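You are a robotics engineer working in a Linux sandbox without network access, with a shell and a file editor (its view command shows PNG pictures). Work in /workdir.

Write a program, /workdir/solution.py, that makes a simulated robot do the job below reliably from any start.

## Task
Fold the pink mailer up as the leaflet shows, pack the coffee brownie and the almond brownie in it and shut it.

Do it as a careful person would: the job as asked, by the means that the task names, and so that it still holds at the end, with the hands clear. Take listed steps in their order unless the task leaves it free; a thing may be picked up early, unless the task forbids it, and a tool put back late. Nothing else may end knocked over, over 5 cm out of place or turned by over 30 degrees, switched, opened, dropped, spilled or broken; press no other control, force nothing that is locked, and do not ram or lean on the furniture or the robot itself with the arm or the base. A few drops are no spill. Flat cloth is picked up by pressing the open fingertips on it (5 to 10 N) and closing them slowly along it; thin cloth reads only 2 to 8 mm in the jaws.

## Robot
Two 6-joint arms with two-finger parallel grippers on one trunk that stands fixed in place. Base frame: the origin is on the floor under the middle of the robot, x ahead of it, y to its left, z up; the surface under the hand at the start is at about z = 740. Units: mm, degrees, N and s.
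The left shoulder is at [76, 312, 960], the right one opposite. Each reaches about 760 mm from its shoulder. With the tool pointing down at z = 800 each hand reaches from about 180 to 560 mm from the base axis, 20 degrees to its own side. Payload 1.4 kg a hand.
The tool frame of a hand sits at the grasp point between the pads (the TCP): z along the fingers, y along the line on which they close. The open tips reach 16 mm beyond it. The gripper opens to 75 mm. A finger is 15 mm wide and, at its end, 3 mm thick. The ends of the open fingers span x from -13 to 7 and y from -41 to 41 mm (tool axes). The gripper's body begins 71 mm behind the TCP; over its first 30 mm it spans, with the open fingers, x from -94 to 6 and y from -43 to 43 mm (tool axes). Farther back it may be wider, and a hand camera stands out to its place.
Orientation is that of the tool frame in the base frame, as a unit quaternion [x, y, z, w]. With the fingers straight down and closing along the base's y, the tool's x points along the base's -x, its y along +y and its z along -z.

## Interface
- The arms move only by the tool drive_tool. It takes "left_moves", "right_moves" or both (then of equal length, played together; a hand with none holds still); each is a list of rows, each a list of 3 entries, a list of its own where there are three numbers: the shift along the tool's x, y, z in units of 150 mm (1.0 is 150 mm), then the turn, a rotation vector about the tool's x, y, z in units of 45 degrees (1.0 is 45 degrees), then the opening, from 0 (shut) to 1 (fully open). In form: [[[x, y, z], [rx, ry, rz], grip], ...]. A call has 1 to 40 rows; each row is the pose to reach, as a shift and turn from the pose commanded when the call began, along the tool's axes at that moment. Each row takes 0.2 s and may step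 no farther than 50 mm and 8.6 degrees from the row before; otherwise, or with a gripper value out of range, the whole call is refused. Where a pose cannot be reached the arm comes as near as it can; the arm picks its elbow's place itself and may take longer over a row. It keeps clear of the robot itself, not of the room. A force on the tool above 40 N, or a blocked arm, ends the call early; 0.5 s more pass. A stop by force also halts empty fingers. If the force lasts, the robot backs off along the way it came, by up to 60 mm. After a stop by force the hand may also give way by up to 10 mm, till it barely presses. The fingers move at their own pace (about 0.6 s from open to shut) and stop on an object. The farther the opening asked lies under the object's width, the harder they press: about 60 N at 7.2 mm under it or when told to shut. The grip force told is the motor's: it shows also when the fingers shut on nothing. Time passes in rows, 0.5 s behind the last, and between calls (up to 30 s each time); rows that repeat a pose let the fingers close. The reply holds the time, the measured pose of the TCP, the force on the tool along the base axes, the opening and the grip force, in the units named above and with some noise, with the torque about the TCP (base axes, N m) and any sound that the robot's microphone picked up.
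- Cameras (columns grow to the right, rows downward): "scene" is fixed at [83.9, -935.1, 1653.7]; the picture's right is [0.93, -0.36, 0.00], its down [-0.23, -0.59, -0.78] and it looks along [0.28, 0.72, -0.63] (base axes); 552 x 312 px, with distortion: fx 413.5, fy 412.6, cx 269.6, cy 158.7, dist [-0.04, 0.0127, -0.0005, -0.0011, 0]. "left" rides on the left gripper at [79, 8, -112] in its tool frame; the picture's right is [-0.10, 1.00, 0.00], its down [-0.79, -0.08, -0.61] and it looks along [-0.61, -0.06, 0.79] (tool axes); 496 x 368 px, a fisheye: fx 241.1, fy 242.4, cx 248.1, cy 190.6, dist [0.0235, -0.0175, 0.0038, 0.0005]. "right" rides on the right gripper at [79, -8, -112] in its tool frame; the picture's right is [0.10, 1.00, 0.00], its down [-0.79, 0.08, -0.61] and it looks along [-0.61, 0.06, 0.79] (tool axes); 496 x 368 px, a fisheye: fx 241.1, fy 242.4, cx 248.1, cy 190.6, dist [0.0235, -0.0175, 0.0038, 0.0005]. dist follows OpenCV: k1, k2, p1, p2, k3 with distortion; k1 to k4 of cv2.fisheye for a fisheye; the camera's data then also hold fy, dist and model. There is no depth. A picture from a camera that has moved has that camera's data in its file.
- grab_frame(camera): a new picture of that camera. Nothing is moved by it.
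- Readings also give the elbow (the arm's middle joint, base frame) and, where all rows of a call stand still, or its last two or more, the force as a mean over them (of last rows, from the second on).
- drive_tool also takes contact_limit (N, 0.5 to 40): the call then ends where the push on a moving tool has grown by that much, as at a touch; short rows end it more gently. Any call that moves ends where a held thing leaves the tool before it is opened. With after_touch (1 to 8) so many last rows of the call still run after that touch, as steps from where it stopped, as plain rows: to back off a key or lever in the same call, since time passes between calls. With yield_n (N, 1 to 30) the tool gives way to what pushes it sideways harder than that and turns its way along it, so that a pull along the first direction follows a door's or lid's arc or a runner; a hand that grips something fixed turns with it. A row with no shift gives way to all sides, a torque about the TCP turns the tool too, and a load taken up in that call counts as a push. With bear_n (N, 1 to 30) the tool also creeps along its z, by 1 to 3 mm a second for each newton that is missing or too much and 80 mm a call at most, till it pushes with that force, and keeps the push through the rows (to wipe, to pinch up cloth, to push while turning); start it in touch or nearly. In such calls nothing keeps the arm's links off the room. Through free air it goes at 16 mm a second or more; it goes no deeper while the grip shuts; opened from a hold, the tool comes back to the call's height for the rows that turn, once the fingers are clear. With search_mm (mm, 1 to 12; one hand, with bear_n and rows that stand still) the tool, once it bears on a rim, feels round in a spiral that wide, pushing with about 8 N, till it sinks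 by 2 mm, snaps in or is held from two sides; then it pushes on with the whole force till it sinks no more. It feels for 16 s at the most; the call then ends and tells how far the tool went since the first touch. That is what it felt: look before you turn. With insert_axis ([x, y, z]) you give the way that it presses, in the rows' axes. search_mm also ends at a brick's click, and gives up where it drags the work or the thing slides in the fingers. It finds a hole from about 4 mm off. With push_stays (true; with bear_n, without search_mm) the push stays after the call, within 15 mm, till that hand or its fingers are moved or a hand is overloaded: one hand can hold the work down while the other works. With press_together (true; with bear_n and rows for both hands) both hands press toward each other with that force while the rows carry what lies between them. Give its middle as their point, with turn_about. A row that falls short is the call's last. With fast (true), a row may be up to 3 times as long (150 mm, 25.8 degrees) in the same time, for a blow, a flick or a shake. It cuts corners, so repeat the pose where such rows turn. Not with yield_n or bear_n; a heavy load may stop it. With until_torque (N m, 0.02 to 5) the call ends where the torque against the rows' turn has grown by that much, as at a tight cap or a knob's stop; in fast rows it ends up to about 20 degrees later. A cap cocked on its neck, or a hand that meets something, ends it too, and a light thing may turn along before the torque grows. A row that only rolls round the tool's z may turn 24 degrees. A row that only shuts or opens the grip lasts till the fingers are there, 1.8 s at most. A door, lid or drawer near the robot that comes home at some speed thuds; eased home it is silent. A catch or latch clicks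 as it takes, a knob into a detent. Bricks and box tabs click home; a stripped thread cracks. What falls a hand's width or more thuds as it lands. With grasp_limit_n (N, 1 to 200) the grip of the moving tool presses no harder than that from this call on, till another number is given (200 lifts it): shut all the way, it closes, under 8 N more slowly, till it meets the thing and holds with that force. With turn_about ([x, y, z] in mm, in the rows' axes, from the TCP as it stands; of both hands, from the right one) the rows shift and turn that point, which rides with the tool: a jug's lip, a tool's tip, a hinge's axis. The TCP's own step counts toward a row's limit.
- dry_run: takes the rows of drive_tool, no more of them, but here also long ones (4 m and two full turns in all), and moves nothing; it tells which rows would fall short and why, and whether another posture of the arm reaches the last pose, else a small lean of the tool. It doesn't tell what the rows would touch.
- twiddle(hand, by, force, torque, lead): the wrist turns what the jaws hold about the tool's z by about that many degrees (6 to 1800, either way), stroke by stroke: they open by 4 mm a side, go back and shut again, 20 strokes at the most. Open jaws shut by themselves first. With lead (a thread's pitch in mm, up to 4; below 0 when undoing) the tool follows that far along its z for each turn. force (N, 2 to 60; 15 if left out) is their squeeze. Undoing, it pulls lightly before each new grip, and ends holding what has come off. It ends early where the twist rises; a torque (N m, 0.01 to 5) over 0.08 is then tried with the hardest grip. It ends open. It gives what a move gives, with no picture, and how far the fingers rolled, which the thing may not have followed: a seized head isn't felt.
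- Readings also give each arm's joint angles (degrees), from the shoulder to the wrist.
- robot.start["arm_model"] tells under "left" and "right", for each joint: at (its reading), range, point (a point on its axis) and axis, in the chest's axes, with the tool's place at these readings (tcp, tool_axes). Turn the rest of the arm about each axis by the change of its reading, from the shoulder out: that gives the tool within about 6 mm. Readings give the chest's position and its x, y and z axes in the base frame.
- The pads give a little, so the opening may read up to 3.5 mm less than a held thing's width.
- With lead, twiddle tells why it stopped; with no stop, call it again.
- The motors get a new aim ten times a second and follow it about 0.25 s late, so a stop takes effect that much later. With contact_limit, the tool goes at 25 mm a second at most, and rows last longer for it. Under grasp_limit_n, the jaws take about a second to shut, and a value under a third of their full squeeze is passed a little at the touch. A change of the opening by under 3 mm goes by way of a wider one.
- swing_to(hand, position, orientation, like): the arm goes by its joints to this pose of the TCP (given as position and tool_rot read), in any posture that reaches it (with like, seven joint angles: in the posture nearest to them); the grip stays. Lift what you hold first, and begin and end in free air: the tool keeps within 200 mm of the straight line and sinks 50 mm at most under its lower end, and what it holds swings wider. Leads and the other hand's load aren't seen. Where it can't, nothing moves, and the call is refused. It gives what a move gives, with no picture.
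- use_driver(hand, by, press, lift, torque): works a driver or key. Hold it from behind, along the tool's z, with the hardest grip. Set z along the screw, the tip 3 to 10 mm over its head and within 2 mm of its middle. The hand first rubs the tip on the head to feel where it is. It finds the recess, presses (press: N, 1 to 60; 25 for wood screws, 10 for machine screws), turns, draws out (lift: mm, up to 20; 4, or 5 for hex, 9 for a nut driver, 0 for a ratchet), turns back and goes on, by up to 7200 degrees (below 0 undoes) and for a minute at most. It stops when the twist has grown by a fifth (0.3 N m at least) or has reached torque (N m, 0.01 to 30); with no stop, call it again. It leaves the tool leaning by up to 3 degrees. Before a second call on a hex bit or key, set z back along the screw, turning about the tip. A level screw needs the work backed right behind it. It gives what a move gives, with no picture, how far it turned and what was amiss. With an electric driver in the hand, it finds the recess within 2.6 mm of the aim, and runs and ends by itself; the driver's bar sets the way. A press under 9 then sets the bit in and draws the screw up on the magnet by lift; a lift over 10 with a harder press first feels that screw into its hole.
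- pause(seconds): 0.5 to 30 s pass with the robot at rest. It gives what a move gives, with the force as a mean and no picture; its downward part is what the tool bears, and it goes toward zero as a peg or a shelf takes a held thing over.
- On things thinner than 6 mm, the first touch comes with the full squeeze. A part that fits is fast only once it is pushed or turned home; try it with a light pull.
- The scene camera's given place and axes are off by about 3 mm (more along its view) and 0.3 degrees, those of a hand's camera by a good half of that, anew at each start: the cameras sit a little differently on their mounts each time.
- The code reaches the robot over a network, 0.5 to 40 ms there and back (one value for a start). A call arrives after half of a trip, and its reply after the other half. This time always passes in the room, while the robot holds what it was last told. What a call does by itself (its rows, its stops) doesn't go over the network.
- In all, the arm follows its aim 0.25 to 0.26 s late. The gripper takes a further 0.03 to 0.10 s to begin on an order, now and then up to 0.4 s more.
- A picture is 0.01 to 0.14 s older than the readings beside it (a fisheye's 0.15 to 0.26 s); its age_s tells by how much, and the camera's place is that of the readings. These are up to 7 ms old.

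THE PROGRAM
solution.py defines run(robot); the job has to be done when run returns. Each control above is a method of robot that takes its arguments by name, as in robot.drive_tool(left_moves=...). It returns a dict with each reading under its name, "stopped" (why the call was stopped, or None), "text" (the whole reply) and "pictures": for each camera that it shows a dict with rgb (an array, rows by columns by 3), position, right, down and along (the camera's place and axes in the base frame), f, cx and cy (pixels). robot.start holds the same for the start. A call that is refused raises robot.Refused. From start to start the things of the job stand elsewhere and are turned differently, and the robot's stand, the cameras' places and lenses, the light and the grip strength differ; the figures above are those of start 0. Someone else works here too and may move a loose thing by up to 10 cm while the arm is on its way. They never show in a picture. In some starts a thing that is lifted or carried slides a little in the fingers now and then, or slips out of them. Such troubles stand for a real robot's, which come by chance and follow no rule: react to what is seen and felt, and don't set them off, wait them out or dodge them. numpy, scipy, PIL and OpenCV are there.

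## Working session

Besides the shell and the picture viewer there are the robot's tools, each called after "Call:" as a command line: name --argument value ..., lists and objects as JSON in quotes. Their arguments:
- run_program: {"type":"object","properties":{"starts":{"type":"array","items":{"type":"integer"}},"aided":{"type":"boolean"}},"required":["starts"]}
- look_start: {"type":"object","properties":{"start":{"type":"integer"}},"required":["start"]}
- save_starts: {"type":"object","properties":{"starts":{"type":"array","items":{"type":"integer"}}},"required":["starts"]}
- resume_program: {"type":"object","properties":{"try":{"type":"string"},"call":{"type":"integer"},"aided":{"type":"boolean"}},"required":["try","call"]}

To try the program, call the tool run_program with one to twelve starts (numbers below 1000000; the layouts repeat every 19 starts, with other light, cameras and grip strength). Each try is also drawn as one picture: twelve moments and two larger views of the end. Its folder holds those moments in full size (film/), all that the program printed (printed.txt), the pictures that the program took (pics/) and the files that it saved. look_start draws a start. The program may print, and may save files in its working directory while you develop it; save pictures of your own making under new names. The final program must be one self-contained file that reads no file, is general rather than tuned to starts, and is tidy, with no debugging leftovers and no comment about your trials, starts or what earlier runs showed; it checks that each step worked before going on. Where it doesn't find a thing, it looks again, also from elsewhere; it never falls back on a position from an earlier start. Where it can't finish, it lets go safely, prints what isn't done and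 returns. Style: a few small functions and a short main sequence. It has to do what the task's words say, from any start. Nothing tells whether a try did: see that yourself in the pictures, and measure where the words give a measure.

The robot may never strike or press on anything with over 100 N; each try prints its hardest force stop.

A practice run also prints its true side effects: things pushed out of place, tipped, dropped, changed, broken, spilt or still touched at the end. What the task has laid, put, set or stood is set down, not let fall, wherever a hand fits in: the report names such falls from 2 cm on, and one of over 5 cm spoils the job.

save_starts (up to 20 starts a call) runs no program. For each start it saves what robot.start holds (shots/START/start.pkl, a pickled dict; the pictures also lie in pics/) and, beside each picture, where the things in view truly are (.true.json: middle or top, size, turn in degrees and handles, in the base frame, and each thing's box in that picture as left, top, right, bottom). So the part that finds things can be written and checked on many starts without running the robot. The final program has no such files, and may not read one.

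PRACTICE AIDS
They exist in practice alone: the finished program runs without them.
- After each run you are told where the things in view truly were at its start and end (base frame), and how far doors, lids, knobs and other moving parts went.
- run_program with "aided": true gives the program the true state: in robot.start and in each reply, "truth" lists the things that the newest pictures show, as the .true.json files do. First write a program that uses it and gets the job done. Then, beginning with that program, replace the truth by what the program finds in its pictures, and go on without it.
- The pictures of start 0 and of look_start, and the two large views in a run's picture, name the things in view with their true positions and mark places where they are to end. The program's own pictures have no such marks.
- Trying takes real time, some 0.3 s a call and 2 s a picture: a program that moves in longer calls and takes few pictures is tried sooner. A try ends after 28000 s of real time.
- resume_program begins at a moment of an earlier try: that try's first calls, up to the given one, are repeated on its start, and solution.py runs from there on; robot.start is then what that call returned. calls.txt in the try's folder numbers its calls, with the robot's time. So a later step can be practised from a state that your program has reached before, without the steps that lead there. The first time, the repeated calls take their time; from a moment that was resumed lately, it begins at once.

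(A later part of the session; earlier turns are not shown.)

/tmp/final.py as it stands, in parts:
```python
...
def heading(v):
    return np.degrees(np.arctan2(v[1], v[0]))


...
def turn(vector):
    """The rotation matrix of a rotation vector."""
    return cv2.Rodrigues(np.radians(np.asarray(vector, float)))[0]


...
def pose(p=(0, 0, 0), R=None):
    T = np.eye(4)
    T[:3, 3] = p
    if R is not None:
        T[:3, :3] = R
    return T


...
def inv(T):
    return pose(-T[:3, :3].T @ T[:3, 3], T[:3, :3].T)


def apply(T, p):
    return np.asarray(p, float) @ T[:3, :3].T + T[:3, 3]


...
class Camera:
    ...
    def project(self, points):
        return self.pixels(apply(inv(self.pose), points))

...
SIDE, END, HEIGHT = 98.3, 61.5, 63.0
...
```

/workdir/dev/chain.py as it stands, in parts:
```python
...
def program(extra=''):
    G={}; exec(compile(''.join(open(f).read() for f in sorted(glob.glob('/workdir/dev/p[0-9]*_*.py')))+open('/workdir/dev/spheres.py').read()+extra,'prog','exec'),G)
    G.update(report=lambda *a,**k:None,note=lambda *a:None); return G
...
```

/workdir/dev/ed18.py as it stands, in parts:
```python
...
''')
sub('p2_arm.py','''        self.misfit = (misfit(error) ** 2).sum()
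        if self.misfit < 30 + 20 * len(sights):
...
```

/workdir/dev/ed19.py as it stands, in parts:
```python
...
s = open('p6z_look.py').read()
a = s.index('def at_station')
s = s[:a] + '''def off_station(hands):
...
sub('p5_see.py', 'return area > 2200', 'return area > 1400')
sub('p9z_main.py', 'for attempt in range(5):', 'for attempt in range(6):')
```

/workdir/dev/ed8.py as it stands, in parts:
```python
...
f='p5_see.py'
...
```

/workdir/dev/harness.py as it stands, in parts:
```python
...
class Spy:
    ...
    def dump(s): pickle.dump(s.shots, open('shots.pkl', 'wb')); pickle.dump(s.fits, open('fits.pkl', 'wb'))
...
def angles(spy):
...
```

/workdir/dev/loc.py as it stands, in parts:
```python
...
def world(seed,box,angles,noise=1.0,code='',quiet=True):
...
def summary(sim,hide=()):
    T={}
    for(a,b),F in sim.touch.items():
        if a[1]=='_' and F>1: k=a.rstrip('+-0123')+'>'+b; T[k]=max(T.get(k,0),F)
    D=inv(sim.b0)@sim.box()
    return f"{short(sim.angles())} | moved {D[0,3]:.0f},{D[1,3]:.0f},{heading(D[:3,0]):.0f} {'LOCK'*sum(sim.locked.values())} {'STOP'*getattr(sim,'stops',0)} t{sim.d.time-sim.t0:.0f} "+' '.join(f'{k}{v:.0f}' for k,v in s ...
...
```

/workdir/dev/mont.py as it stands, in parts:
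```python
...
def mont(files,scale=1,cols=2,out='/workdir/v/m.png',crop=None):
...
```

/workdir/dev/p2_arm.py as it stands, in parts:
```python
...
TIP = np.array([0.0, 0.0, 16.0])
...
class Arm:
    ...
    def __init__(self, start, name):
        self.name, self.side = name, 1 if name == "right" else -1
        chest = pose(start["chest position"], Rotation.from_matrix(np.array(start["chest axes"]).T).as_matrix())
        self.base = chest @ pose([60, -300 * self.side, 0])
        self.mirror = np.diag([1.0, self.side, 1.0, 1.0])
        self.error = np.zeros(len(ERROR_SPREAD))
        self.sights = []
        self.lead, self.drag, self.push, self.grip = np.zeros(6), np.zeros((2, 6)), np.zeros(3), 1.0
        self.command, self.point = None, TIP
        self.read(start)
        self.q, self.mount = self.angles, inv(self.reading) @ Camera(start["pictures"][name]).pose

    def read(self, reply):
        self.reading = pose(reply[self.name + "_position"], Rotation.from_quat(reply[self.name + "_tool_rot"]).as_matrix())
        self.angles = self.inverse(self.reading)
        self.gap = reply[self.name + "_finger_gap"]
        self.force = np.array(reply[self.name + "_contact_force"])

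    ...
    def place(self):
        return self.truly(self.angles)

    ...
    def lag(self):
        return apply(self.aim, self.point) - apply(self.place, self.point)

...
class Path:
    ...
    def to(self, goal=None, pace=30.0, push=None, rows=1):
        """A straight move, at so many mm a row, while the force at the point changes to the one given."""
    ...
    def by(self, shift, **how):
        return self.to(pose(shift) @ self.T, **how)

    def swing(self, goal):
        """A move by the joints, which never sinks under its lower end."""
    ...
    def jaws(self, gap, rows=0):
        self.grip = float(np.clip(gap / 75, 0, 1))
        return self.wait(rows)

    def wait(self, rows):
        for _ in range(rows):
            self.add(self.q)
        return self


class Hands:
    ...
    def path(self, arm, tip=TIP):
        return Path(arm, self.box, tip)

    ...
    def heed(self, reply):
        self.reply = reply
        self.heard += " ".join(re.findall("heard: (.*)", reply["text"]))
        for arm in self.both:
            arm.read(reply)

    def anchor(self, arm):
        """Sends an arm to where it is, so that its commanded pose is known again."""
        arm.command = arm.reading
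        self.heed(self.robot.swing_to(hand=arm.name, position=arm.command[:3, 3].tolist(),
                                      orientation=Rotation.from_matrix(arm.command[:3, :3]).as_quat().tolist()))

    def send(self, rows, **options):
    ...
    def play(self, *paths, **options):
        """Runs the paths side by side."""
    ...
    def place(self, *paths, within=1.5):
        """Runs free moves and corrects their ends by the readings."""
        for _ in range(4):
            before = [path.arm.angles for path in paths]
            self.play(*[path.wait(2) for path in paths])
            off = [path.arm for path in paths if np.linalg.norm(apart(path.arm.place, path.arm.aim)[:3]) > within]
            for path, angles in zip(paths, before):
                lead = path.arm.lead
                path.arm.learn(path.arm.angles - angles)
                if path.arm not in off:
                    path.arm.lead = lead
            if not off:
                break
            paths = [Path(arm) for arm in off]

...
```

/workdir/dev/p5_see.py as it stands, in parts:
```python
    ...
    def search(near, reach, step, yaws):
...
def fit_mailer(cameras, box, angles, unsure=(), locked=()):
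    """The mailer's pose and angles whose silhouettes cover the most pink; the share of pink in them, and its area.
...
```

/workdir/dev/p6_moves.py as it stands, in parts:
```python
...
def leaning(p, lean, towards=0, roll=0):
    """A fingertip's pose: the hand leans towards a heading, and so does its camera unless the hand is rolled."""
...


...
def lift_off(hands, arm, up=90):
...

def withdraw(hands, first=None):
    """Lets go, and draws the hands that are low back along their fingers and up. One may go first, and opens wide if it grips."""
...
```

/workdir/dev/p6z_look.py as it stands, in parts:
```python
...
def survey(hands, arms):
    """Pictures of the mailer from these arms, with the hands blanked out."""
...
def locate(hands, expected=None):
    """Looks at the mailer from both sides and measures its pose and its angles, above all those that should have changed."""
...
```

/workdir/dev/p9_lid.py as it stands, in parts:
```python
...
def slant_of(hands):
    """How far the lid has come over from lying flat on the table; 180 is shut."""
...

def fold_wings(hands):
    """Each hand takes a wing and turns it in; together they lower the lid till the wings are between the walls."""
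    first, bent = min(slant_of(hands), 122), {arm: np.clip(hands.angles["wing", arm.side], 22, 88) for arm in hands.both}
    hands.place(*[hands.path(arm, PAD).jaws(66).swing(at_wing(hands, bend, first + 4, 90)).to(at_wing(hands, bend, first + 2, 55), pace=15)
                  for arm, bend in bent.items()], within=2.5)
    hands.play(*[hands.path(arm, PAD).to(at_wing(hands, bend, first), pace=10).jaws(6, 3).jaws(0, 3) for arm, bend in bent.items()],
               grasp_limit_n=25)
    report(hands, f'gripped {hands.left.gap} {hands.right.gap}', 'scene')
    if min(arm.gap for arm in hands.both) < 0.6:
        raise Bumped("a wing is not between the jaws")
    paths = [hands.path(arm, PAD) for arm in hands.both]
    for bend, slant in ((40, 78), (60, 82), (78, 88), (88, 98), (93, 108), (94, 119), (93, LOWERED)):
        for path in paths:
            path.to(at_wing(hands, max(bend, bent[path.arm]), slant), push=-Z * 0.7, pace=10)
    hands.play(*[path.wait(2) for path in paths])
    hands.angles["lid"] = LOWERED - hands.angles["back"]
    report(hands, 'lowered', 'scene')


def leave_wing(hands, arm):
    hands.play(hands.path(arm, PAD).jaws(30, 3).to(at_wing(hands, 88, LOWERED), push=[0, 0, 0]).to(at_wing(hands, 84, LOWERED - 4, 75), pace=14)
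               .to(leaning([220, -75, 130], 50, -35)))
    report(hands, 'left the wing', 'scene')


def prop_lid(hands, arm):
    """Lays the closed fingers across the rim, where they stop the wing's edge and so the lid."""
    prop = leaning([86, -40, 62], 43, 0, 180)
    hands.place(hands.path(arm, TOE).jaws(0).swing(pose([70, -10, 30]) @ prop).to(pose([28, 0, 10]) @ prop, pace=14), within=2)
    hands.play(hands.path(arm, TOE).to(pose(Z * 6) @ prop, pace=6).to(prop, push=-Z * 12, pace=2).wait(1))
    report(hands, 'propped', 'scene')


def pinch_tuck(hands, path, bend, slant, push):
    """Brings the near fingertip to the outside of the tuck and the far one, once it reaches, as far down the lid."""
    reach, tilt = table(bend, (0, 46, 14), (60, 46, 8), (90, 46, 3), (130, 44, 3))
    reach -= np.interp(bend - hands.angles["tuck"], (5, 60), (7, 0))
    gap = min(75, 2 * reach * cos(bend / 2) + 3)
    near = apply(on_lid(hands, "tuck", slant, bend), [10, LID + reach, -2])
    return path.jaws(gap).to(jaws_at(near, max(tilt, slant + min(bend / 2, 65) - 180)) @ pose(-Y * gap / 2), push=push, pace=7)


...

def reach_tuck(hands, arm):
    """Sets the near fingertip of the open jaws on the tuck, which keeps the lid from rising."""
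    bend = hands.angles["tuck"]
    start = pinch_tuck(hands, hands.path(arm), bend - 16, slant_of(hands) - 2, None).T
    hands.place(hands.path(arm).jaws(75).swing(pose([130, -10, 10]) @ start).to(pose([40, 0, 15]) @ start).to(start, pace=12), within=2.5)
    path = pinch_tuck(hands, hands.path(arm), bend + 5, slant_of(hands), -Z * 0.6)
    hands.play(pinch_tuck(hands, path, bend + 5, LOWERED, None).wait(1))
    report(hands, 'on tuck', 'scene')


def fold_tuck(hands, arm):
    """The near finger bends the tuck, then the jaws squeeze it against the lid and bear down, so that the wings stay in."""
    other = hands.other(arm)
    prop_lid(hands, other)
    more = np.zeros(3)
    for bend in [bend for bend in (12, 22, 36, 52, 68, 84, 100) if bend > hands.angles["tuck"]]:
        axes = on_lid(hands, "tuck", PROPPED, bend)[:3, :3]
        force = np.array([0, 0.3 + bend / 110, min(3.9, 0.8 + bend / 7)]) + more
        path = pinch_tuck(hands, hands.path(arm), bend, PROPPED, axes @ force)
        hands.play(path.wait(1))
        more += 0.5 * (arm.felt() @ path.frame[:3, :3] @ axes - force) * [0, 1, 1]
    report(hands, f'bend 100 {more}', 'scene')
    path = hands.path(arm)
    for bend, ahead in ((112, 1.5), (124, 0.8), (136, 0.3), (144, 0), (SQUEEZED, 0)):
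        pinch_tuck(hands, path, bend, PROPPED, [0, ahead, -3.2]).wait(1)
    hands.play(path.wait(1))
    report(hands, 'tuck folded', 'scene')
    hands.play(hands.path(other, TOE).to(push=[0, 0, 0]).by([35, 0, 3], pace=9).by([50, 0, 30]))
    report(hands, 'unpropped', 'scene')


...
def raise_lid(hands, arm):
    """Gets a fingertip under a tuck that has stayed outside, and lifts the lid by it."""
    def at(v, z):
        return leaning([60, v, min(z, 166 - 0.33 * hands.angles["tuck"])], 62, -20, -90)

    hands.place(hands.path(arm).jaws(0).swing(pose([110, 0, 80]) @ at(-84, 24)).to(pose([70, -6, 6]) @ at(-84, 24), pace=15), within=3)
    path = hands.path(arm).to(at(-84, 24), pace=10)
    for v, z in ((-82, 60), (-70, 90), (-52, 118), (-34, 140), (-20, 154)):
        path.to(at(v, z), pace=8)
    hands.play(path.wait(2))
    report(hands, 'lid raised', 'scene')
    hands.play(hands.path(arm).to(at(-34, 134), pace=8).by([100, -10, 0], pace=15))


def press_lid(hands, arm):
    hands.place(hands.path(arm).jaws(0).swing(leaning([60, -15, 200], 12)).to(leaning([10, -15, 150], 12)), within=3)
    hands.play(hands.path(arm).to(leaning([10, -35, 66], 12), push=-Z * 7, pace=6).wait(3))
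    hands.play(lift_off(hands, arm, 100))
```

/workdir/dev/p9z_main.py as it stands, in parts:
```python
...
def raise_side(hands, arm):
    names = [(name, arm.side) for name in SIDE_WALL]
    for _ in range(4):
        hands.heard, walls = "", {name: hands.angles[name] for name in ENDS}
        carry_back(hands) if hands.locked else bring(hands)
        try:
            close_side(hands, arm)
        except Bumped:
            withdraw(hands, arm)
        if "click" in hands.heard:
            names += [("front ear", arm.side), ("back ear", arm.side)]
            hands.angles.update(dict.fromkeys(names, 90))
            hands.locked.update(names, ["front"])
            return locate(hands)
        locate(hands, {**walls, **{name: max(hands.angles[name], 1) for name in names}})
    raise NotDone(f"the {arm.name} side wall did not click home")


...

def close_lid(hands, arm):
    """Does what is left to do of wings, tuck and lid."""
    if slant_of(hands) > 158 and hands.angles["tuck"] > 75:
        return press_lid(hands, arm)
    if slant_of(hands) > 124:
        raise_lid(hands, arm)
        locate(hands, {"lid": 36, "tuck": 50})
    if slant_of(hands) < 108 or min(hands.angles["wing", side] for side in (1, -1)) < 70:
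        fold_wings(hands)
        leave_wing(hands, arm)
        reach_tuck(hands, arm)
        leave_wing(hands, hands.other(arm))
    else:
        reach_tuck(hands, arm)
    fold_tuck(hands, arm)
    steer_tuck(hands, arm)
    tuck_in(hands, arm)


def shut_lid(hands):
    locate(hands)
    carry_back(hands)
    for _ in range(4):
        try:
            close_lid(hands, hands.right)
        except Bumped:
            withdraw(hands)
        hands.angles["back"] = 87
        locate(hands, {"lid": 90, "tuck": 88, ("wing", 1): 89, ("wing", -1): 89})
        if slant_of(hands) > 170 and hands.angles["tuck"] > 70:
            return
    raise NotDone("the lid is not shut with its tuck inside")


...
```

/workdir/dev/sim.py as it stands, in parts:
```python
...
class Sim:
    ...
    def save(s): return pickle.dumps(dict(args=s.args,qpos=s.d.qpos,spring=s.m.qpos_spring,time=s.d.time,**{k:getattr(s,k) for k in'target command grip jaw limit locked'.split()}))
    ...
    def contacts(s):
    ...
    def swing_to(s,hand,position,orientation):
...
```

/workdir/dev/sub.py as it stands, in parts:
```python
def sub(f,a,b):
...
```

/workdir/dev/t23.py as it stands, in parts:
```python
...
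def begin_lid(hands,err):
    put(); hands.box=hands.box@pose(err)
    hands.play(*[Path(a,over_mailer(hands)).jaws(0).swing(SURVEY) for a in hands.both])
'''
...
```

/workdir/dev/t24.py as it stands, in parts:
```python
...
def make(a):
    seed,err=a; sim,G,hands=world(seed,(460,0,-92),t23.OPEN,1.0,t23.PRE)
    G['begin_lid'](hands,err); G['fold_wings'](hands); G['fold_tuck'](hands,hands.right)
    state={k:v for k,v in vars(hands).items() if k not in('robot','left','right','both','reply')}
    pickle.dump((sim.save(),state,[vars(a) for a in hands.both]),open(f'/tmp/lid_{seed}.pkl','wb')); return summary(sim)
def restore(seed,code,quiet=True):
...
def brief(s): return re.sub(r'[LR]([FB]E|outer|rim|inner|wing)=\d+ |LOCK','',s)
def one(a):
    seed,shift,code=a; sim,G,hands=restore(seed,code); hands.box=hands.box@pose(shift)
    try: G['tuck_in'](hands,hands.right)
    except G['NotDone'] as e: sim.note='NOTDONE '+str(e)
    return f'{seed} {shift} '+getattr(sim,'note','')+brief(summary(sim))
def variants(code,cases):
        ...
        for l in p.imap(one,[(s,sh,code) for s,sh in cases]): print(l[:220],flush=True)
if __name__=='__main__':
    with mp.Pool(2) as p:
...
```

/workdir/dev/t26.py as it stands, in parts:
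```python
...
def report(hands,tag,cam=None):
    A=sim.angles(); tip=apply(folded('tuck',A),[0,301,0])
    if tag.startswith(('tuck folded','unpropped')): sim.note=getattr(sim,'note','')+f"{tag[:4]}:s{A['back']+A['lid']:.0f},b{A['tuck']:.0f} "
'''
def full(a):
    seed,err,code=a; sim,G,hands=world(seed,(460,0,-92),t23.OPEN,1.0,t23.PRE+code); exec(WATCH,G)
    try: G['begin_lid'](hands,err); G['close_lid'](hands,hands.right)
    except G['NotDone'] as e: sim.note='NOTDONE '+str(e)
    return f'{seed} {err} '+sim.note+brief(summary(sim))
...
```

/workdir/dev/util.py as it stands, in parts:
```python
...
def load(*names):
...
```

View /workdir/v/m.png

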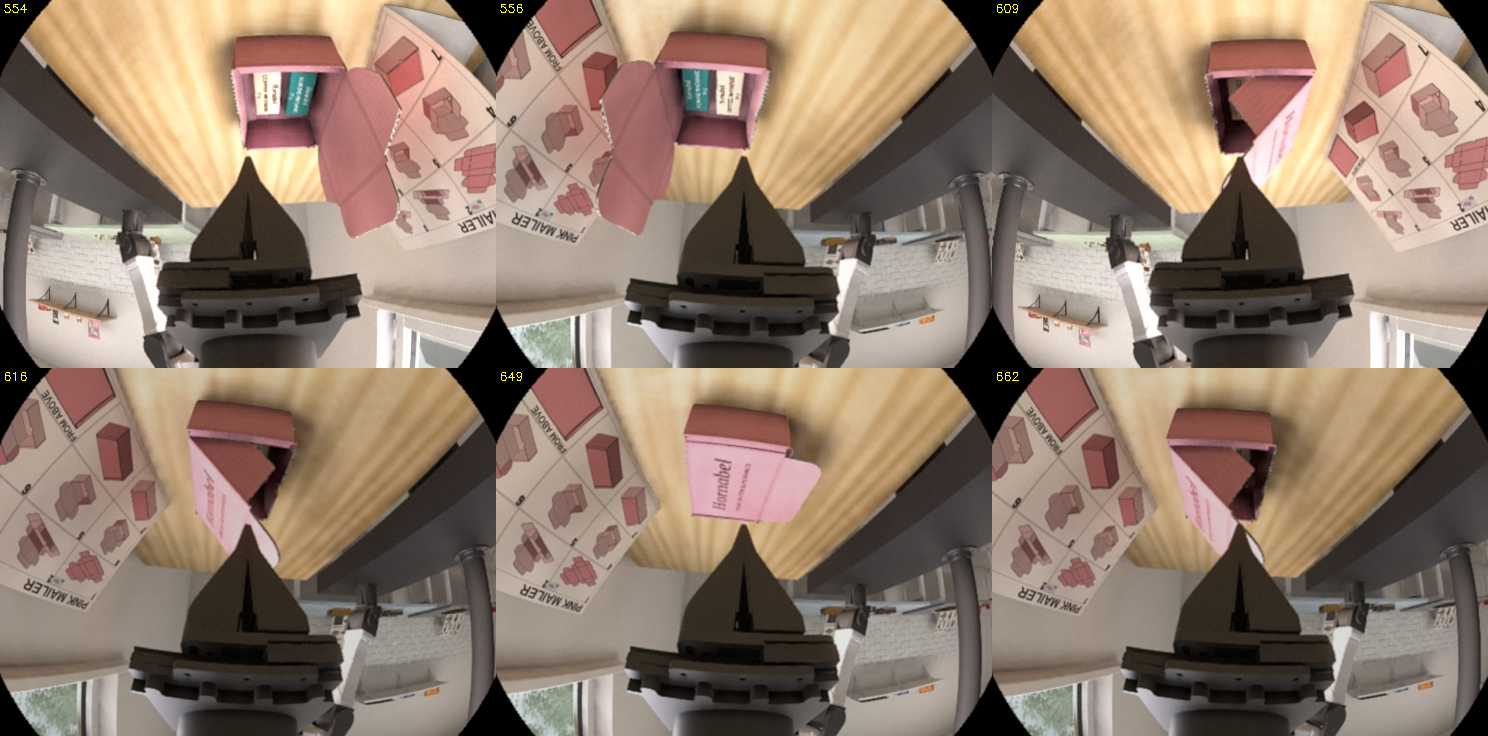

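```bash
cd /workdir/dev; cat > a_51.py <<'E'
from util import *
import chain
G=chain.program(); S={s['n']:s for s in pickle.load(open('/workdir/runs/056_start50/shots.pkl','rb'))}
ims=[]
for n,pts in ((662,[(205,135),(215,150),(225,160),(200,120),(230,110),(330,60),(60,120)]),(616,[(215,120),(235,160),(250,170),(330,60),(60,120)]),(649,[(210,90),(260,110),(300,120)]),(660,[(290,120),(280,140),(300,100)])):
    c=G['Camera'](S[n]['pic']); rgb=S[n]['pic']['rgb']
    for x,y in pts: print(n,(x,y),rgb[y,x],'pink %.2f yellow %.2f card %.2f'%(c.pink[y,x],c.yellow[y,x],c.card[y,x]))
    im=cv2.cvtColor(np.uint8(127+127*c.card),cv2.COLOR_GRAY2BGR); ims.append(np.hstack([im[:230,130:370],rgb[:230,130:370,::-1]]))
mont(ims,1.5,2)
E
python3 a_51.py
```

```text
662 (205, 135) [207 150 154] pink 0.44 yellow -0.32 card 1.00
662 (215, 150) [213 168 170] pink 0.36 yellow -0.31 card 0.89
662 (225, 160) [218 191 193] pink 0.26 yellow -0.31 card -0.11
662 (200, 120) [196 146 151] pink 0.41 yellow -0.32 card 1.00
662 (230, 110) [135  79  73] pink 0.51 yellow -0.22 card 1.00
662 (330, 60) [167 138  99] pink -0.01 yellow 0.01 card -1.00
662 (60, 120) [168 149 135] pink 0.14 yellow -0.20 card -1.00
616 (215, 120) [213 174 179] pink 0.33 yellow -0.32 card 0.64
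616 (235, 160) [211 184 187] pink 0.26 yellow -0.31 card -0.09
616 (250, 170) [57 39 29] pink 0.20 yellow -0.07 card -0.19
616 (330, 60) [157 131  95] pink -0.01 yellow -0.00 card -1.00
616 (60, 120) [114  90  82] pink 0.23 yellow -0.21 card -0.40
649 (210, 90) [227 181 192] pink 0.39 yellow -0.34 card 1.00
649 (260, 110) [225 176 186] pink 0.40 yellow -0.34 card 1.00
649 (300, 120) [228 182 191] pink 0.37 yellow -0.33 card 1.00
660 (290, 120) [255 252 255] pink 0.16 yellow -0.30 card -0.13
660 (280, 140) [252 229 232] pink 0.22 yellow -0.30 card 0.52
660 (300, 100) [255 253 254] pink 0.14 yellow -0.29 card -0.26
```

View /workdir/v/m.png

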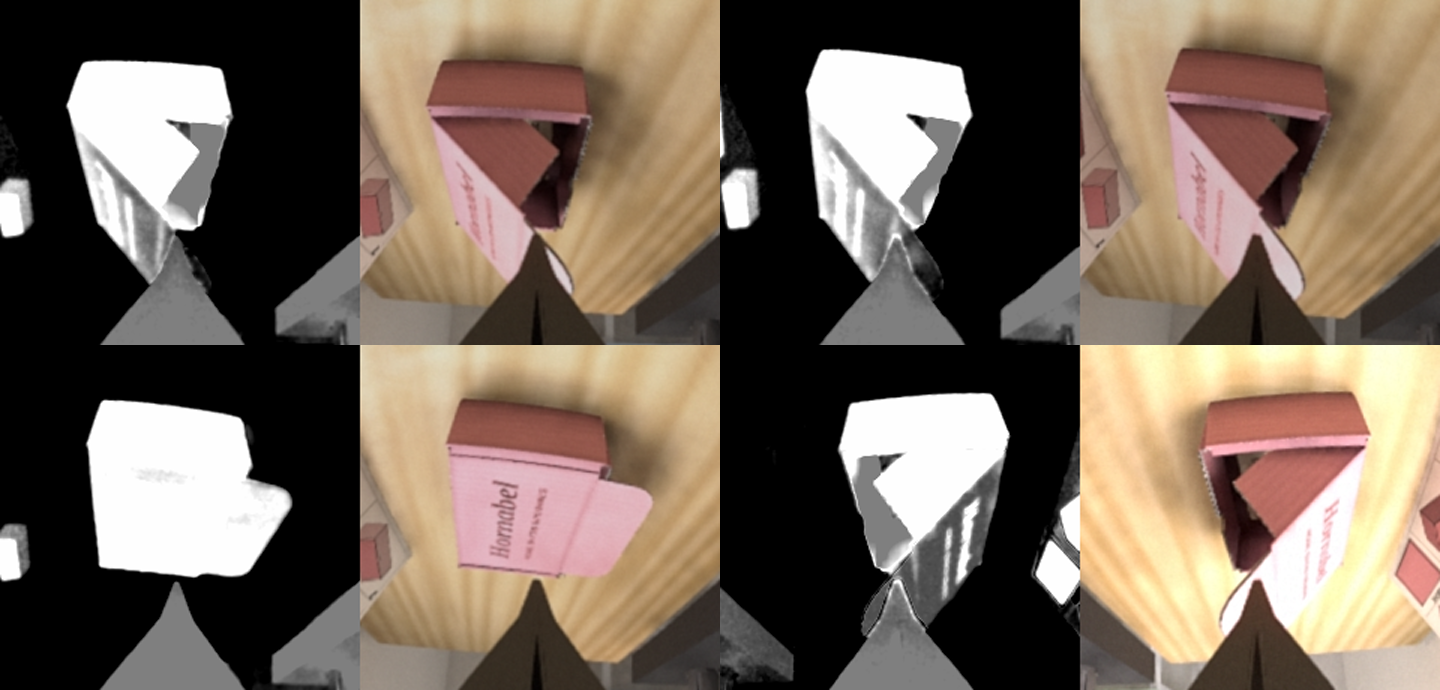

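```bash
cd /workdir/dev; cp -r /workdir/dev /tmp/dev_0425 2>/dev/null; mkdir -p /workdir/old/dev_0425; cp p*.py /workdir/old/dev_0425/
cat > t60.py <<'E'
"""saves states before prop_lid; then scans the prop's offsets"""
from t24 import *
import t23
def make(a):
    seed,err=a; sim,G,hands=world(seed,(460,0,-92),t23.OPEN,1.0,t23.PRE); arm=hands.right
    G['begin_lid'](hands,err); G['fold_wings'](hands); G['leave_wing'](hands,arm); G['reach_tuck'](hands,arm); G['leave_wing'](hands,hands.left)
    state={k:v for k,v in vars(hands).items() if k not in('robot','left','right','both','reply')}
    pickle.dump((sim.save(),state,[vars(a) for a in hands.both]),open(f'/tmp/lid_{seed}.pkl','wb')); return summary(sim)
SRC=open('/workdir/dev/p9_lid.py').read()
def one(a):
    seed,aim=a; src=SRC[SRC.index('def prop_lid'):SRC.index('def pinch_tuck')].replace('[86, -40, 62]',str(list(aim)))
    sim,G,hands=restore(seed,src); out=[]
    def rep(h,tag,cam=None):
        A=sim.angles(); B=inv(pose(np.r_[sim.box()[:2,3],741.5],turn(Z*heading(sim.box()[:3,0]))))
        if tag.startswith('propped'): out.append(f"tip{apply(inv(h.box)@h.left.place,h.left.point).round()} s{A['back']+A['lid']:.0f} w{A['wing',-1]:.0f}")
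        if tag.startswith('tuck folded'):
            C=[f"{b}:{F:.0f}@{p[0]:.0f},{p[1]:.0f},{p[2]:.0f}" for (a,b),(F,p) in sim.contacts()[0].items() if a.startswith('l') and 'wing' in b and F>.3]
            out.append(f"s{A['back']+A['lid']:.0f} b{A['tuck']:.0f} w{A['wing',-1]:.0f} lagz{h.right.lag[2]:.0f} {C}")
    G['report']=rep
    try: G['fold_tuck'](hands,hands.right)
    except G['NotDone'] as e: out.append('NOTDONE '+str(e))
    return f'{seed} {aim} '+' | '.join(out)
def scan(cases):
    with mp.Pool(2) as p:
        for l in p.imap(one,cases): print(l[:200],flush=True)
if __name__=='__main__':
    with mp.Pool(2) as p:
        for l in p.imap(make,[(0,[0,0,0]),(1,[0,0,0])]): print(brief(l))
    scan([(0,(86,-40,62)),(1,(86,-40,62))])
E
time python3 t60.py
```

```text
F=86 B=86 lid=44 tuck=4 | moved 0,-6,0   t32  | r_finger>Rwing:16 l_finger>Lwing:16
F=86 B=88 lid=42 tuck=4 | moved -0,-5,0   t32 limit1 | r_finger>Rwing:15 l_finger>Lwing:16
0 (86, -40, 62) tip[-87. -41.  65.] s130 w88 | s134 b144 w89 lagz-9 []
1 (86, -40, 62) tip[-86. -42.  65.] s130 w88 | s134 b146 w89 lagz-9 ['Lwing:1@-90,-32,85']
real	0m59.021s
user	1m54.610s
sys	0m0.202s
```

```bash
cd /workdir/dev; cat > t61.py <<'E'
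from t60 import *
scan([(0,(u,v,62)) for u in (80,86,92,97) for v in (-28,-34,-40,-46,-52,-57)])
E
time python3 t61.py
```

```text
0 (80, -28, 62) tip[-83. -31.  64.] s129 w88 | s129 b145 w88 lagz-12 []
0 (80, -34, 62) tip[-82. -37.  64.] s129 w88 | s130 b145 w88 lagz-12 []
0 (80, -40, 62) tip[-82. -42.  63.] s130 w88 | s131 b144 w88 lagz-11 []
0 (80, -46, 62) tip[-82. -48.  63.] s130 w88 | s133 b143 w88 lagz-9 []
0 (80, -52, 62) tip[-82. -54.  63.] s130 w88 | s139 b139 w88 lagz-7 []
0 (80, -57, 62) tip[-82. -59.  63.] s130 w88 | s147 b136 w88 lagz2 []
0 (86, -28, 62) tip[-88. -31.  65.] s129 w88 | s130 b145 w88 lagz-12 []
0 (86, -34, 62) tip[-88. -36.  65.] s130 w88 | s131 b144 w88 lagz-11 []
0 (86, -40, 62) tip[-87. -41.  65.] s130 w88 | s134 b144 w89 lagz-9 []
0 (86, -46, 62) tip[-87. -47.  65.] s130 w88 | s136 b140 w88 lagz-9 []
0 (86, -52, 62) tip[-87. -53.  65.] s130 w88 | s145 b138 w88 lagz1 []
0 (86, -57, 62) tip[-87. -58.  65.] s130 w88 | s157 b8 w88 lagz9 []
0 (92, -28, 62) tip[-94. -30.  65.] s130 w88 | s131 b144 w88 lagz-11 []
0 (92, -34, 62) tip[-93. -35.  65.] s130 w88 | s134 b143 w88 lagz-9 []
0 (92, -40, 62) tip[-93. -41.  65.] s130 w88 | s137 b139 w88 lagz-8 []
0 (92, -46, 62) tip[-93. -47.  65.] s130 w88 | s140 b137 w88 lagz-6 []
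0 (92, -52, 62) tip[-93. -53.  65.] s130 w88 | s148 b131 w88 lagz2 []
0 (92, -57, 62) tip[-93. -58.  65.] s130 w88 | s157 b8 w88 lagz9 []
0 (97, -28, 62) tip[-99. -30.  64.] s130 w88 | s157 b8 w88 lagz9 []
0 (97, -34, 62) tip[-99. -36.  64.] s130 w88 | s157 b8 w88 lagz9 []
0 (97, -40, 62) tip[-99. -42.  64.] s130 w88 | s157 b8 w88 lagz9 []
0 (97, -46, 62) tip[-99. -48.  64.] s130 w88 | s157 b8 w88 lagz9 []
0 (97, -52, 62) tip[-99. -54.  64.] s130 w88 | s157 b8 w88 lagz9 []
0 (97, -57, 62) tip[-99. -59.  64.] s130 w88 | s157 b8 w88 lagz9 []
real	4m32.852s
user	8m51.366s
sys	0m0.245s
```

```bash
cd /workdir/dev; grep " fit " /workdir/runs/056_start50/log.txt | grep -E "^#(596|606|611|616|649) " | awk '{print $1,$2,$3,$4,$5,$6,$7,$8,$9}' | sort -k1,1 -k3,3r | awk '!s[$1]++'; cat > a_52.py <<'E'
from util import *
import chain
G=chain.program(); S={s['n']:s for s in pickle.load(open('/workdir/runs/056_start50/shots.pkl','rb'))}; F=pickle.load(open('/workdir/runs/056_start50/fits.pkl','rb'))
ims=[]
for prev,n in ((596,606),(649,662)):
    p=max([f for f in F if f['ns'][-1]==prev],key=lambda f:f['out'][3]); f=[f for f in F if f['ns'][-1]==n][0]
    cams=[]
    for k in f['ns']:
        c=G['Camera'](S[k]['pic']); c.pose=S[k]['pose']; cams.append(c)
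    hands=type('H',(),{})()
    for c,k in zip(cams,f['ns']):
        T=S[k]['tools'][S[k]['cam']][0]; cv2.fillConvexPoly(c.card,cv2.convexHull(np.int32(c.project(G['apply'](T,G['SHUT_JAWS'])))),0)
    box,ang=p['out'][:2]; print('prior',box[:2,3].round(),round(G['heading'](box[:,0])),{k:round(ang[k]) for k in('back','lid','tuck')})
    for lid in (30,40,50):
      for lock in (set(),{'tuck'}):
        o=G['fit_mailer'](cams,box,{**ang,'lid':lid},(),f['locked']|lock)
        print(n,lid,lock,o[0][:2,3].round(),round(G['heading'](o[0][:,0])),{k:round(o[1][k]) for k in('back','lid','tuck',('wing',1),('wing',-1))},round(o[2],2))
        if lid==40 and lock:
          for c,k in zip(cams,f['ns']):
            im=S[k]['pic']['rgb'][:,:,::-1].copy()
            for b in G['shape'](*o[:2]): cv2.polylines(im,[np.int32(c.project(b)*16)],True,(0,255,0),1,cv2.LINE_AA,4)
            ims.append(im[:230,130:370].copy())
mont(ims,1.6,4)
E
python3 a_52.py
```

```text
#596 fit 0.92 at (434,-13,-96) F=88 B=87 Lid=90 Tk=4
#606 fit 0.81 at (443,-9,-93) F=88 B=88 Lid=34 Tk=27
#611 fit 0.84 at (444,-7,-93) F=88 B=89 Lid=36 Tk=16
#616 fit 0.85 at (443,-8,-94) F=88 B=88 Lid=39 Tk=4
#649 fit 0.94 at (428,-21,-94) F=88 B=88 Lid=88 Tk=4
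prior [434. -13.] -96 {'back': 87, 'lid': 90, 'tuck': 4}
606 30 set() [444.  -7.] -94 {'back': 88, 'lid': 41, 'tuck': 2, ('wing', 1): 89, ('wing', -1): 89} 0.84
606 30 {'tuck'} [444.  -7.] -94 {'back': 88, 'lid': 40, 'tuck': 4, ('wing', 1): 89, ('wing', -1): 89} 0.84
606 40 set() [444.  -7.] -94 {'back': 88, 'lid': 42, 'tuck': 2, ('wing', 1): 89, ('wing', -1): 89} 0.84
606 40 {'tuck'} [444.  -7.] -94 {'back': 88, 'lid': 41, 'tuck': 4, ('wing', 1): 89, ('wing', -1): 89} 0.84
606 50 set() [444.  -7.] -94 {'back': 88, 'lid': 41, 'tuck': 3, ('wing', 1): 89, ('wing', -1): 89} 0.84
606 50 {'tuck'} [444.  -7.] -94 {'back': 88, 'lid': 41, 'tuck': 4, ('wing', 1): 89, ('wing', -1): 89} 0.83
prior [428. -21.] -94 {'back': 88, 'lid': 88, 'tuck': 4}
662 30 set() [439. -13.] -90 {'back': 88, 'lid': 42, 'tuck': -4, ('wing', 1): 89, ('wing', -1): 89} 0.72
662 30 {'tuck'} [440. -15.] -90 {'back': 88, 'lid': 42, 'tuck': 4, ('wing', 1): 89, ('wing', -1): 89} 0.72
662 40 set() [440. -13.] -90 {'back': 89, 'lid': 40, 'tuck': 4, ('wing', 1): 89, ('wing', -1): 89} 0.72
662 40 {'tuck'} [440. -13.] -90 {'back': 89, 'lid': 40, 'tuck': 4, ('wing', 1): 89, ('wing', -1): 89} 0.72
662 50 set() [440. -12.] -90 {'back': 88, 'lid': 44, 'tuck': -8, ('wing', 1): 89, ('wing', -1): 89} 0.73
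662 50 {'tuck'} [440. -12.] -90 {'back': 90, 'lid': 39, 'tuck': 4, ('wing', 1): 89, ('wing', -1): 89} 0.73
```

View /workdir/v/m.png

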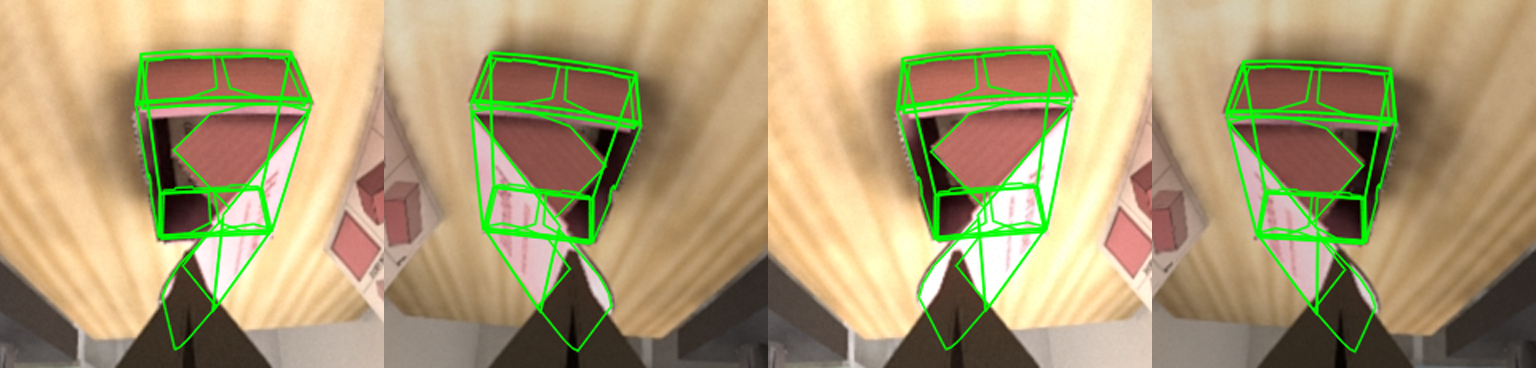

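```bash
cd /workdir/dev; python3 - <<'E'
from sub import sub
sub('p2_arm.py','''        self.command, self.point = None, TIP
''','''        self.command, self.stopped, self.point = None, False, TIP
''')
sub('p2_arm.py','''        arm.command = arm.reading
        self.heed(self.robot.swing_to(hand=arm.name, position=arm.command[:3, 3].tolist(),
                                      orientation=Rotation.from_matrix(arm.command[:3, :3]).as_quat().tolist()))
''','''        arm.command, arm.stopped = arm.reading, False
        with suppress(self.robot.Refused):
            self.heed(self.robot.swing_to(hand=arm.name, position=arm.command[:3, 3].tolist(),
                                          orientation=Rotation.from_matrix(arm.command[:3, :3]).as_quat().tolist()))
''')
sub('p2_arm.py','''        unheld = re.search(r"row (\\d+).*left the tool", stopped)
''','''        for arm in self.both:
            arm.stopped |= bool(stopped)
        unheld = re.search(r"row (\\d+).*left the tool", stopped)
''')
sub('p2_arm.py','''        """Runs free moves and corrects their ends by the readings."""
        for _ in range(4):
''','''        """Runs free moves and corrects their ends by the readings; after a stop the commanded pose is known only roughly."""
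        for _ in range(4):
            for arm in [path.arm for path in paths if path.arm.stopped]:
                self.anchor(arm)
''')
sub('p9_lid.py','''def prop_lid(hands, arm):
    """Lays the closed fingers across the rim, where they stop the wing's edge and so the lid."""
    prop = leaning([86, -40, 62], 43, 0, 180)
''','''def prop_lid(hands, arm, place):
    """Lays the closed fingers across the rim, where they stop the wing's edge and so the lid."""
    prop = leaning([*place, 62], 43, 0, 180)
''')
sub('p9_lid.py','''def fold_tuck(hands, arm):''','''def fold_tuck(hands, arm, prop):''')
sub('p9_lid.py','''    prop_lid(hands, other)
''','''    prop_lid(hands, other, prop)
''')
sub('p9_lid.py','''    hands.play(hands.path(arm).to(at(-34, 134), pace=8).by([100, -10, 0], pace=15))
''','''    hands.play(hands.path(arm).to(at(-34, 134), pace=8).by([100, -10, 0], pace=15))
    raised = {**hands.angles, "lid": 40}
    hands.box, hands.angles = fit_mailer(survey(hands, hands.both), hands.box, raised, locked=hands.locked | {"tuck"})[:2]
''')
sub('p9_lid.py','''def press_lid(hands, arm):
    hands.place(hands.path(arm).jaws(0).swing(leaning([60, -15, 200], 12)).to(leaning([10, -15, 150], 12)), within=3)
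    hands.play(hands.path(arm).to(leaning([10, -35, 66], 12), push=-Z * 7, pace=6).wait(3))
    hands.play(lift_off(hands, arm, 100))
''','''def press_lid(hands, arm):
    """Presses near the lid's front edge, harder by degrees. Tells whether it is down level with the walls."""
    level = leaning([10, -42, HEIGHT], 12)
    hands.place(hands.path(arm).jaws(0).swing(pose([50, 10, 130]) @ level).to(pose(Z * 45) @ level, pace=20), within=2.5)
    for force in (6, 12, 18, 24):
        hands.play(hands.path(arm).to(level, pace=6).to(push=[0, (force - 6) / 4, -force]).wait(2))
        report(hands, f'lid pressed {force}', 'scene')
        if down := arm.lag[2] > -4:
            break
    hands.play(lift_off(hands, arm, 100))
    return down
''')
sub('p9z_main.py','''def close_lid(hands, arm):
    """Does what is left to do of wings, tuck and lid."""
    if slant_of(hands) > 158 and hands.angles["tuck"] > 75:
        return press_lid(hands, arm)
    if slant_of(hands) > 124:
        raise_lid(hands, arm)
        locate(hands, {"lid": 36, "tuck": 50})
''','''def close_lid(hands, arm, prop):
    """Does what is left to do of wings, tuck and lid."""
    if slant_of(hands) > 124:
        raise_lid(hands, arm)
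''')
sub('p9z_main.py','''    fold_tuck(hands, arm)
''','''    fold_tuck(hands, arm, prop)
''')
sub('p9z_main.py','''    for _ in range(4):
        try:
            close_lid(hands, hands.right)
        except Bumped:
            withdraw(hands)
        hands.angles["back"] = 87
        locate(hands, {"lid": 90, "tuck": 88, ("wing", 1): 89, ("wing", -1): 89})
        if slant_of(hands) > 170 and hands.angles["tuck"] > 70:
            return
''','''    for prop in ((83, -35), (79, -30), (81, -40)) * 2:
        down = False
        try:
            if is_tucked(hands, 158):
                down = press_lid(hands, hands.right)
            else:
                close_lid(hands, hands.right, prop)
        except Bumped:
            withdraw(hands)
        hands.angles["back"] = 87
        locate(hands, {"lid": 90, "tuck": 88, ("wing", 1): 89, ("wing", -1): 89})
        if down and is_tucked(hands, 170):
            return
''')
sub('p9z_main.py','''def shut_lid(hands):
''','''def is_tucked(hands, slant):
    return slant_of(hands) > slant and hands.angles["tuck"] > 70


def shut_lid(hands):
''')
E
cat sub.py; sed -i "s/G\['close_lid'\](hands,hands.right)/G['close_lid'](hands,hands.right,G.get('PROP',(83,-35))); sim.note=getattr(sim,'note','')+str(G['press_lid'](hands,hands.right))+' '/" t26.py
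sed -i "s/    if tag.startswith(('tuck folded','unpropped'))/    if tag.startswith('lid pressed'): sim.note+=f'P{tag[12:]}:{-hands.right.lag[2]:.0f} '\n&/" t26.py; time python3 t26.py
```

```text
def sub(f,a,b):
    f='/workdir/dev/'+f; s=open(f).read(); assert s.count(a)==1,(f,a,s.count(a)); open(f,'w').write(s.replace(a,b))
0 [0, 0, 0] NOTDONE stopped: the force on the tool passed its limit at 40 NF=86 B=86 lid=93 tuck=86 | moved 0,6,0   t73 told21 | r_finger>Rwing:16 l_finger>Lwing:16 r_finger>tuck:7 l_finger>Lrim:10 r_finger>lid:43 r_finger>front:4
1 [0, 0, 5] tuck:s133,b139 unpr:s133,b139 True F=86 B=87 lid=92 tuck=87 | moved -1,14,1   t74 told20 | r_finger>Rwing:17 l_finger>Lwing:16 r_finger>tuck:7 l_finger>Lrim:9 r_finger>lid:13 r_finger>front:3
2 [0, 0, -5] NOTDONE stopped: the force on the tool passed its limit at 40 NF=86 B=86 lid=96 tuck=83 | moved 4,-0,-2   t75 limit-7 told21 | r_finger>Rwing:14 l_finger>Lwing:15 r_finger>tuck:6 l_finger>Lrim:11 r_finger>lid:93
3 [0, 5, 2] tuck:s132,b139 unpr:s132,b139 True F=86 B=86 lid=82 tuck=92 | moved 0,21,2   t74 told22 | r_finger>Rwing:18 l_finger>Lwing:17 r_finger>tuck:8 l_finger>Lrim:9 r_finger>lid:16 r_finger>front:5
4 [0, -5, 4] tuck:s134,b135 unpr:s134,b135 True F=86 B=86 lid=83 tuck=91 | moved -1,14,3   t73 told22 | l_finger>Lwing:17 r_finger>Rwing:17 r_finger>tuck:8 l_finger>Lrim:9 r_finger>lid:14 r_finger>front:8
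5 [0, 0, 8] tuck:s136,b124 unpr:s137,b123 True F=86 B=86 lid=92 tuck=86 | moved 0,9,2   t73 told22 | l_finger>Lwing:21 r_finger>Rwing:20 r_finger>tuck:9 l_finger>Lrim:8 r_finger>lid:14 r_finger>front:4
6 [4, 5, -3] tuck:s131,b150 unpr:s131,b150 True F=86 B=86 lid=96 tuck=83 | moved 5,5,0   t75 told21 | r_finger>Rwing:15 l_finger>Lwing:15 r_finger>tuck:6 l_finger>Lrim:11 r_finger>lid:17 r_finger>front:1
7 [-4, -5, -3] tuck:s133,b148 unpr:s133,b148 True F=86 B=86 lid=96 tuck=83 | moved -1,-4,-1   t75 limit1 told21 | r_finger>Rwing:14 l_finger>Lwing:15 r_finger>tuck:8 l_finger>Lrim:11 r_finger>lid:19 r_finger>front:4
real	5m46.601s
user	11m9.222s
sys	0m0.259s
```

```bash
cd /workdir/dev; cat > t62.py <<'E'
"""saves states after close_lid; then tries press_lid from them"""
from t24 import *
import t23,sys
def make(a):
    seed,err=a; sim,G,hands=world(seed,(460,0,-92),t23.OPEN,1.0,t23.PRE); tags=[]
    G['report']=lambda h,tag,cam=None: tags.append(tag[:10]+(f":{-h.right.lag[2]:.0f}" if tag.startswith(('pressed','steered')) else ''))
    try: G['begin_lid'](hands,err); G['close_lid'](hands,hands.right,(83,-35))
    except G['NotDone'] as e: tags.append('NOTDONE'); G['withdraw'](hands)
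    hands.play(*[G['Path'](a,G['over_mailer'](hands)).jaws(0).swing(G['SURVEY']) for a in hands.both]); G['locate'](hands)
    state={k:v for k,v in vars(hands).items() if k not in('robot','left','right','both','reply')}
    pickle.dump((sim.save(),state,[vars(a) for a in hands.both]),open(f'/tmp/lid_{seed}.pkl','wb')); return f'{seed} {tags[-4:]} '+summary(sim)
def one(a):
    seed,shift,code=a; sim,G,hands=restore(seed,code); hands.box=hands.box@pose(shift); out=[]
    def rep(h,tag,cam=None):
        A=sim.angles(); out.append(f"{tag[12:]}:z{-h.right.lag[2]:.0f},s{A['back']+A['lid']:.0f}")
    G['report']=rep
    try: out.append(str(G['press_lid'](hands,hands.right)))
    except G['NotDone'] as e: out.append('NOTDONE')
    return f'{seed} {shift} '+' '.join(out)+' '+brief(summary(sim))
def presses(cases,code=''):
    with mp.Pool(2) as p:
        for l in p.imap(one,[(s,sh,code) for s,sh in cases]): print(l[:200],flush=True)
if __name__=='__main__':
    with mp.Pool(2) as p:
        for l in p.imap(make,[(0,[0,0,0]),(2,[0,0,-5]),(3,[0,5,2]),(4,[0,-5,4])]): print(brief(l)[:250],flush=True)
    presses([(s,[0,0,0]) for s in (0,2,3,4)])
E
time python3 t62.py
```

```text
0 ['unpropped', 'steered 3.:0', 'pressed:5', 'lid free'] F=85 B=86 lid=91 tuck=87 | moved -0,5,0   t72 told21 | r_finger>Rwing:16 l_finger>Lwing:16 r_finger>tuck:7 l_finger>Lrim:10 r_finger>lid:13 r_finger>front:4
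2 ['unpropped', 'steered 3.:5', 'pressed:10', 'lid free'] F=86 B=86 lid=92 tuck=86 | moved 4,-1,-2   t74 limit-7 told21 | r_finger>Rwing:14 l_finger>Lwing:15 r_finger>tuck:6 l_finger>Lrim:11 r_finger>lid:12
3 ['unpropped', 'steered 3.:-3', 'pressed:3', 'lid free'] F=86 B=86 lid=82 tuck=92 | moved 0,21,2   t72 told22 | r_finger>Rwing:18 l_finger>Lwing:17 r_finger>tuck:8 l_finger>Lrim:9 r_finger>lid:16 r_finger>front:5
4 ['unpropped', 'steered 3.:-4', 'pressed:1', 'lid free'] F=86 B=86 lid=84 tuck=91 | moved -1,14,3   t72 told22 | l_finger>Lwing:17 r_finger>Rwing:17 r_finger>tuck:8 l_finger>Lrim:9 r_finger>lid:14 r_finger>front:5
0 [0, 0, 0] 6:z5,s179 12:z4,s179 18:z-2,s182 True F=86 B=86 lid=96 tuck=83 | moved 0,0,0   t12  | r_finger>lid:34
2 [0, 0, 0] 6:z6,s179 12:z-1,s182 True F=86 B=87 lid=96 tuck=83 | moved 1,1,0   t10  | r_finger>lid:31
3 [0, 0, 0] 6:z4,s179 12:z4,s179 18:z-3,s182 True F=86 B=86 lid=96 tuck=83 | moved 0,1,0   t14  | r_finger>lid:22
4 [0, 0, 0] 6:z4,s179 12:z4,s179 True F=86 B=86 lid=93 tuck=86 | moved 0,1,0   t10  | r_finger>lid:21
real	3m17.292s
user	6m11.726s
sys	0m0.294s
```

```bash
cd /workdir/runs; for d in $(ls -d 04* 05[0-3]*); do echo "$d $(grep -h '^wall' $d/log.txt 2>/dev/null) $(wc -l < $d/calls.txt) $(stat -c %y $d/calls.txt | cut -c12-19)"; done | tail -60; ls 056_start53; cat /workdir/dev/all.py; tail -3 056_start53/calls.txt | cut -c1-200; grep checkpoint 056_start50/log.txt | tail -2;  grep checkpoint 056_start53/log.txt | tail -2
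```

```text
040_start17 wall 152 sim 591.1 319 00:00:00
041_start17 wall 123 sim 614.6 296 00:00:00
042_start17 wall 147 sim 596.3 317 00:00:00
043_start17 wall 137 sim 665.7 378 00:00:00
044_start17 wall 109 sim 645.9 362 00:00:00
045_start17 wall 172 sim 667.0 379 00:00:00
046_start14 wall 9 sim 6.4 5 00:00:00
046_start17 wall 8 sim 6.4 5 00:00:00
046_start9 wall 9 sim 8.0 5 00:00:00
047_start14 wall 459 sim 311.3 140 00:00:00
047_start17 wall 1728 sim 894.3 433 00:00:00
048_start0 wall 1586 sim 1133.3 546 00:00:00
048_start1 wall 1485 sim 1034.1 513 00:00:00
048_start12 wall 726 sim 518.5 297 00:00:00
048_start13 wall 491 sim 341.7 206 00:00:00
048_start14 wall 1371 sim 991.7 494 00:00:00
048_start16 wall 389 sim 295.4 134 00:00:00
048_start2 wall 800 sim 577.1 328 00:00:00
048_start4 wall 1378 sim 990.0 488 00:00:00
048_start6 wall 1308 sim 967.4 455 00:00:00
048_start9 wall 700 sim 496.6 291 00:00:00
049_start0 wall 1769 sim 1092.1 531 00:00:00
049_start12 wall 1898 sim 1133.7 555 00:00:00
049_start13 wall 2330 sim 1337.7 597 00:00:00
049_start16 wall 1672 sim 1032.4 451 00:00:00
049_start18 wall 1692 sim 1032.8 493 00:00:00
049_start2 wall 1475 sim 939.1 438 00:00:00
049_start3 wall 478 sim 263.2 159 00:00:00
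049_start5 wall 2098 sim 1338.9 673 00:00:00
049_start6 wall 1583 sim 1007.2 483 00:00:00
049_start7 wall 1620 sim 999.5 489 00:00:00
049_start8 wall 1667 sim 1050.0 448 00:00:00
049_start9 wall 1750 sim 1058.8 522 00:00:00
050_start18 wall 470 sim 965.9 566 00:00:00
051_start13 wall 845 sim 1030.1 582 00:00:00
052_start1 wall 658 sim 440.0 240 00:00:00
052_start10 wall 1650 sim 1070.2 508 00:00:00
052_start11 wall 1262 sim 772.4 390 00:00:00
052_start13 wall 2229 sim 1429.8 695 00:00:00
052_start14 wall 1728 sim 1100.4 540 00:00:00
052_start15 wall 1642 sim 1060.0 503 00:00:00
052_start17 wall 1580 sim 983.8 452 00:00:00
052_start18 wall 1725 sim 1097.5 540 00:00:00
052_start3 wall 1664 sim 1065.8 509 00:00:00
052_start4 wall 1912 sim 1242.3 580 00:00:00
052_start6 wall 1752 sim 1155.6 585 00:00:00
052_start8 wall 1600 sim 969.9 458 00:00:00
053_start19 wall 1767 sim 1081.5 513 00:00:00
053_start20 wall 2109 sim 1409.1 695 00:00:00
053_start21 wall 2007 sim 1268.2 576 00:00:00
053_start23 wall 1782 sim 1133.5 511 00:00:00
053_start24 wall 2943 sim 2046.5 976 00:00:00
053_start25 wall 1983 sim 1233.8 558 00:00:00
053_start26 wall 1938 sim 1130.2 522 00:00:00
053_start28 wall 2237 sim 1384.4 681 00:00:00
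053_start30 wall 1913 sim 1103.2 514 00:00:00
053_start31 wall 2062 sim 1239.5 588 00:00:00
053_start33 wall 2088 sim 1419.7 665 00:00:00
053_start35 wall 1930 sim 1208.6 548 00:00:00
calls.txt
ck_begin_back.pkl
ck_calibrate.pkl
ck_clear_table.pkl
ck_end.pkl
ck_pack_both.pkl
ck_raise_back.pkl
ck_raise_front.pkl
ck_raise_sides.pkl
ck_shut_lid.pkl
ck_turn_ears.pkl
film
film.png
fits.pkl
log.txt
pics
printed.txt
shots.pkl
solution.py
def experiment(hands):
    steps(hands)
472 1066.0 s grab_frame
473 1067.1 s pause
474 1067.1 s grab_frame
== checkpoint pack_both call 484 t=1096.6
== checkpoint shut_lid call 538 t=1204.8
== checkpoint shut_lid call 434 t=976.5
== checkpoint end call 474 t=1067.1
```

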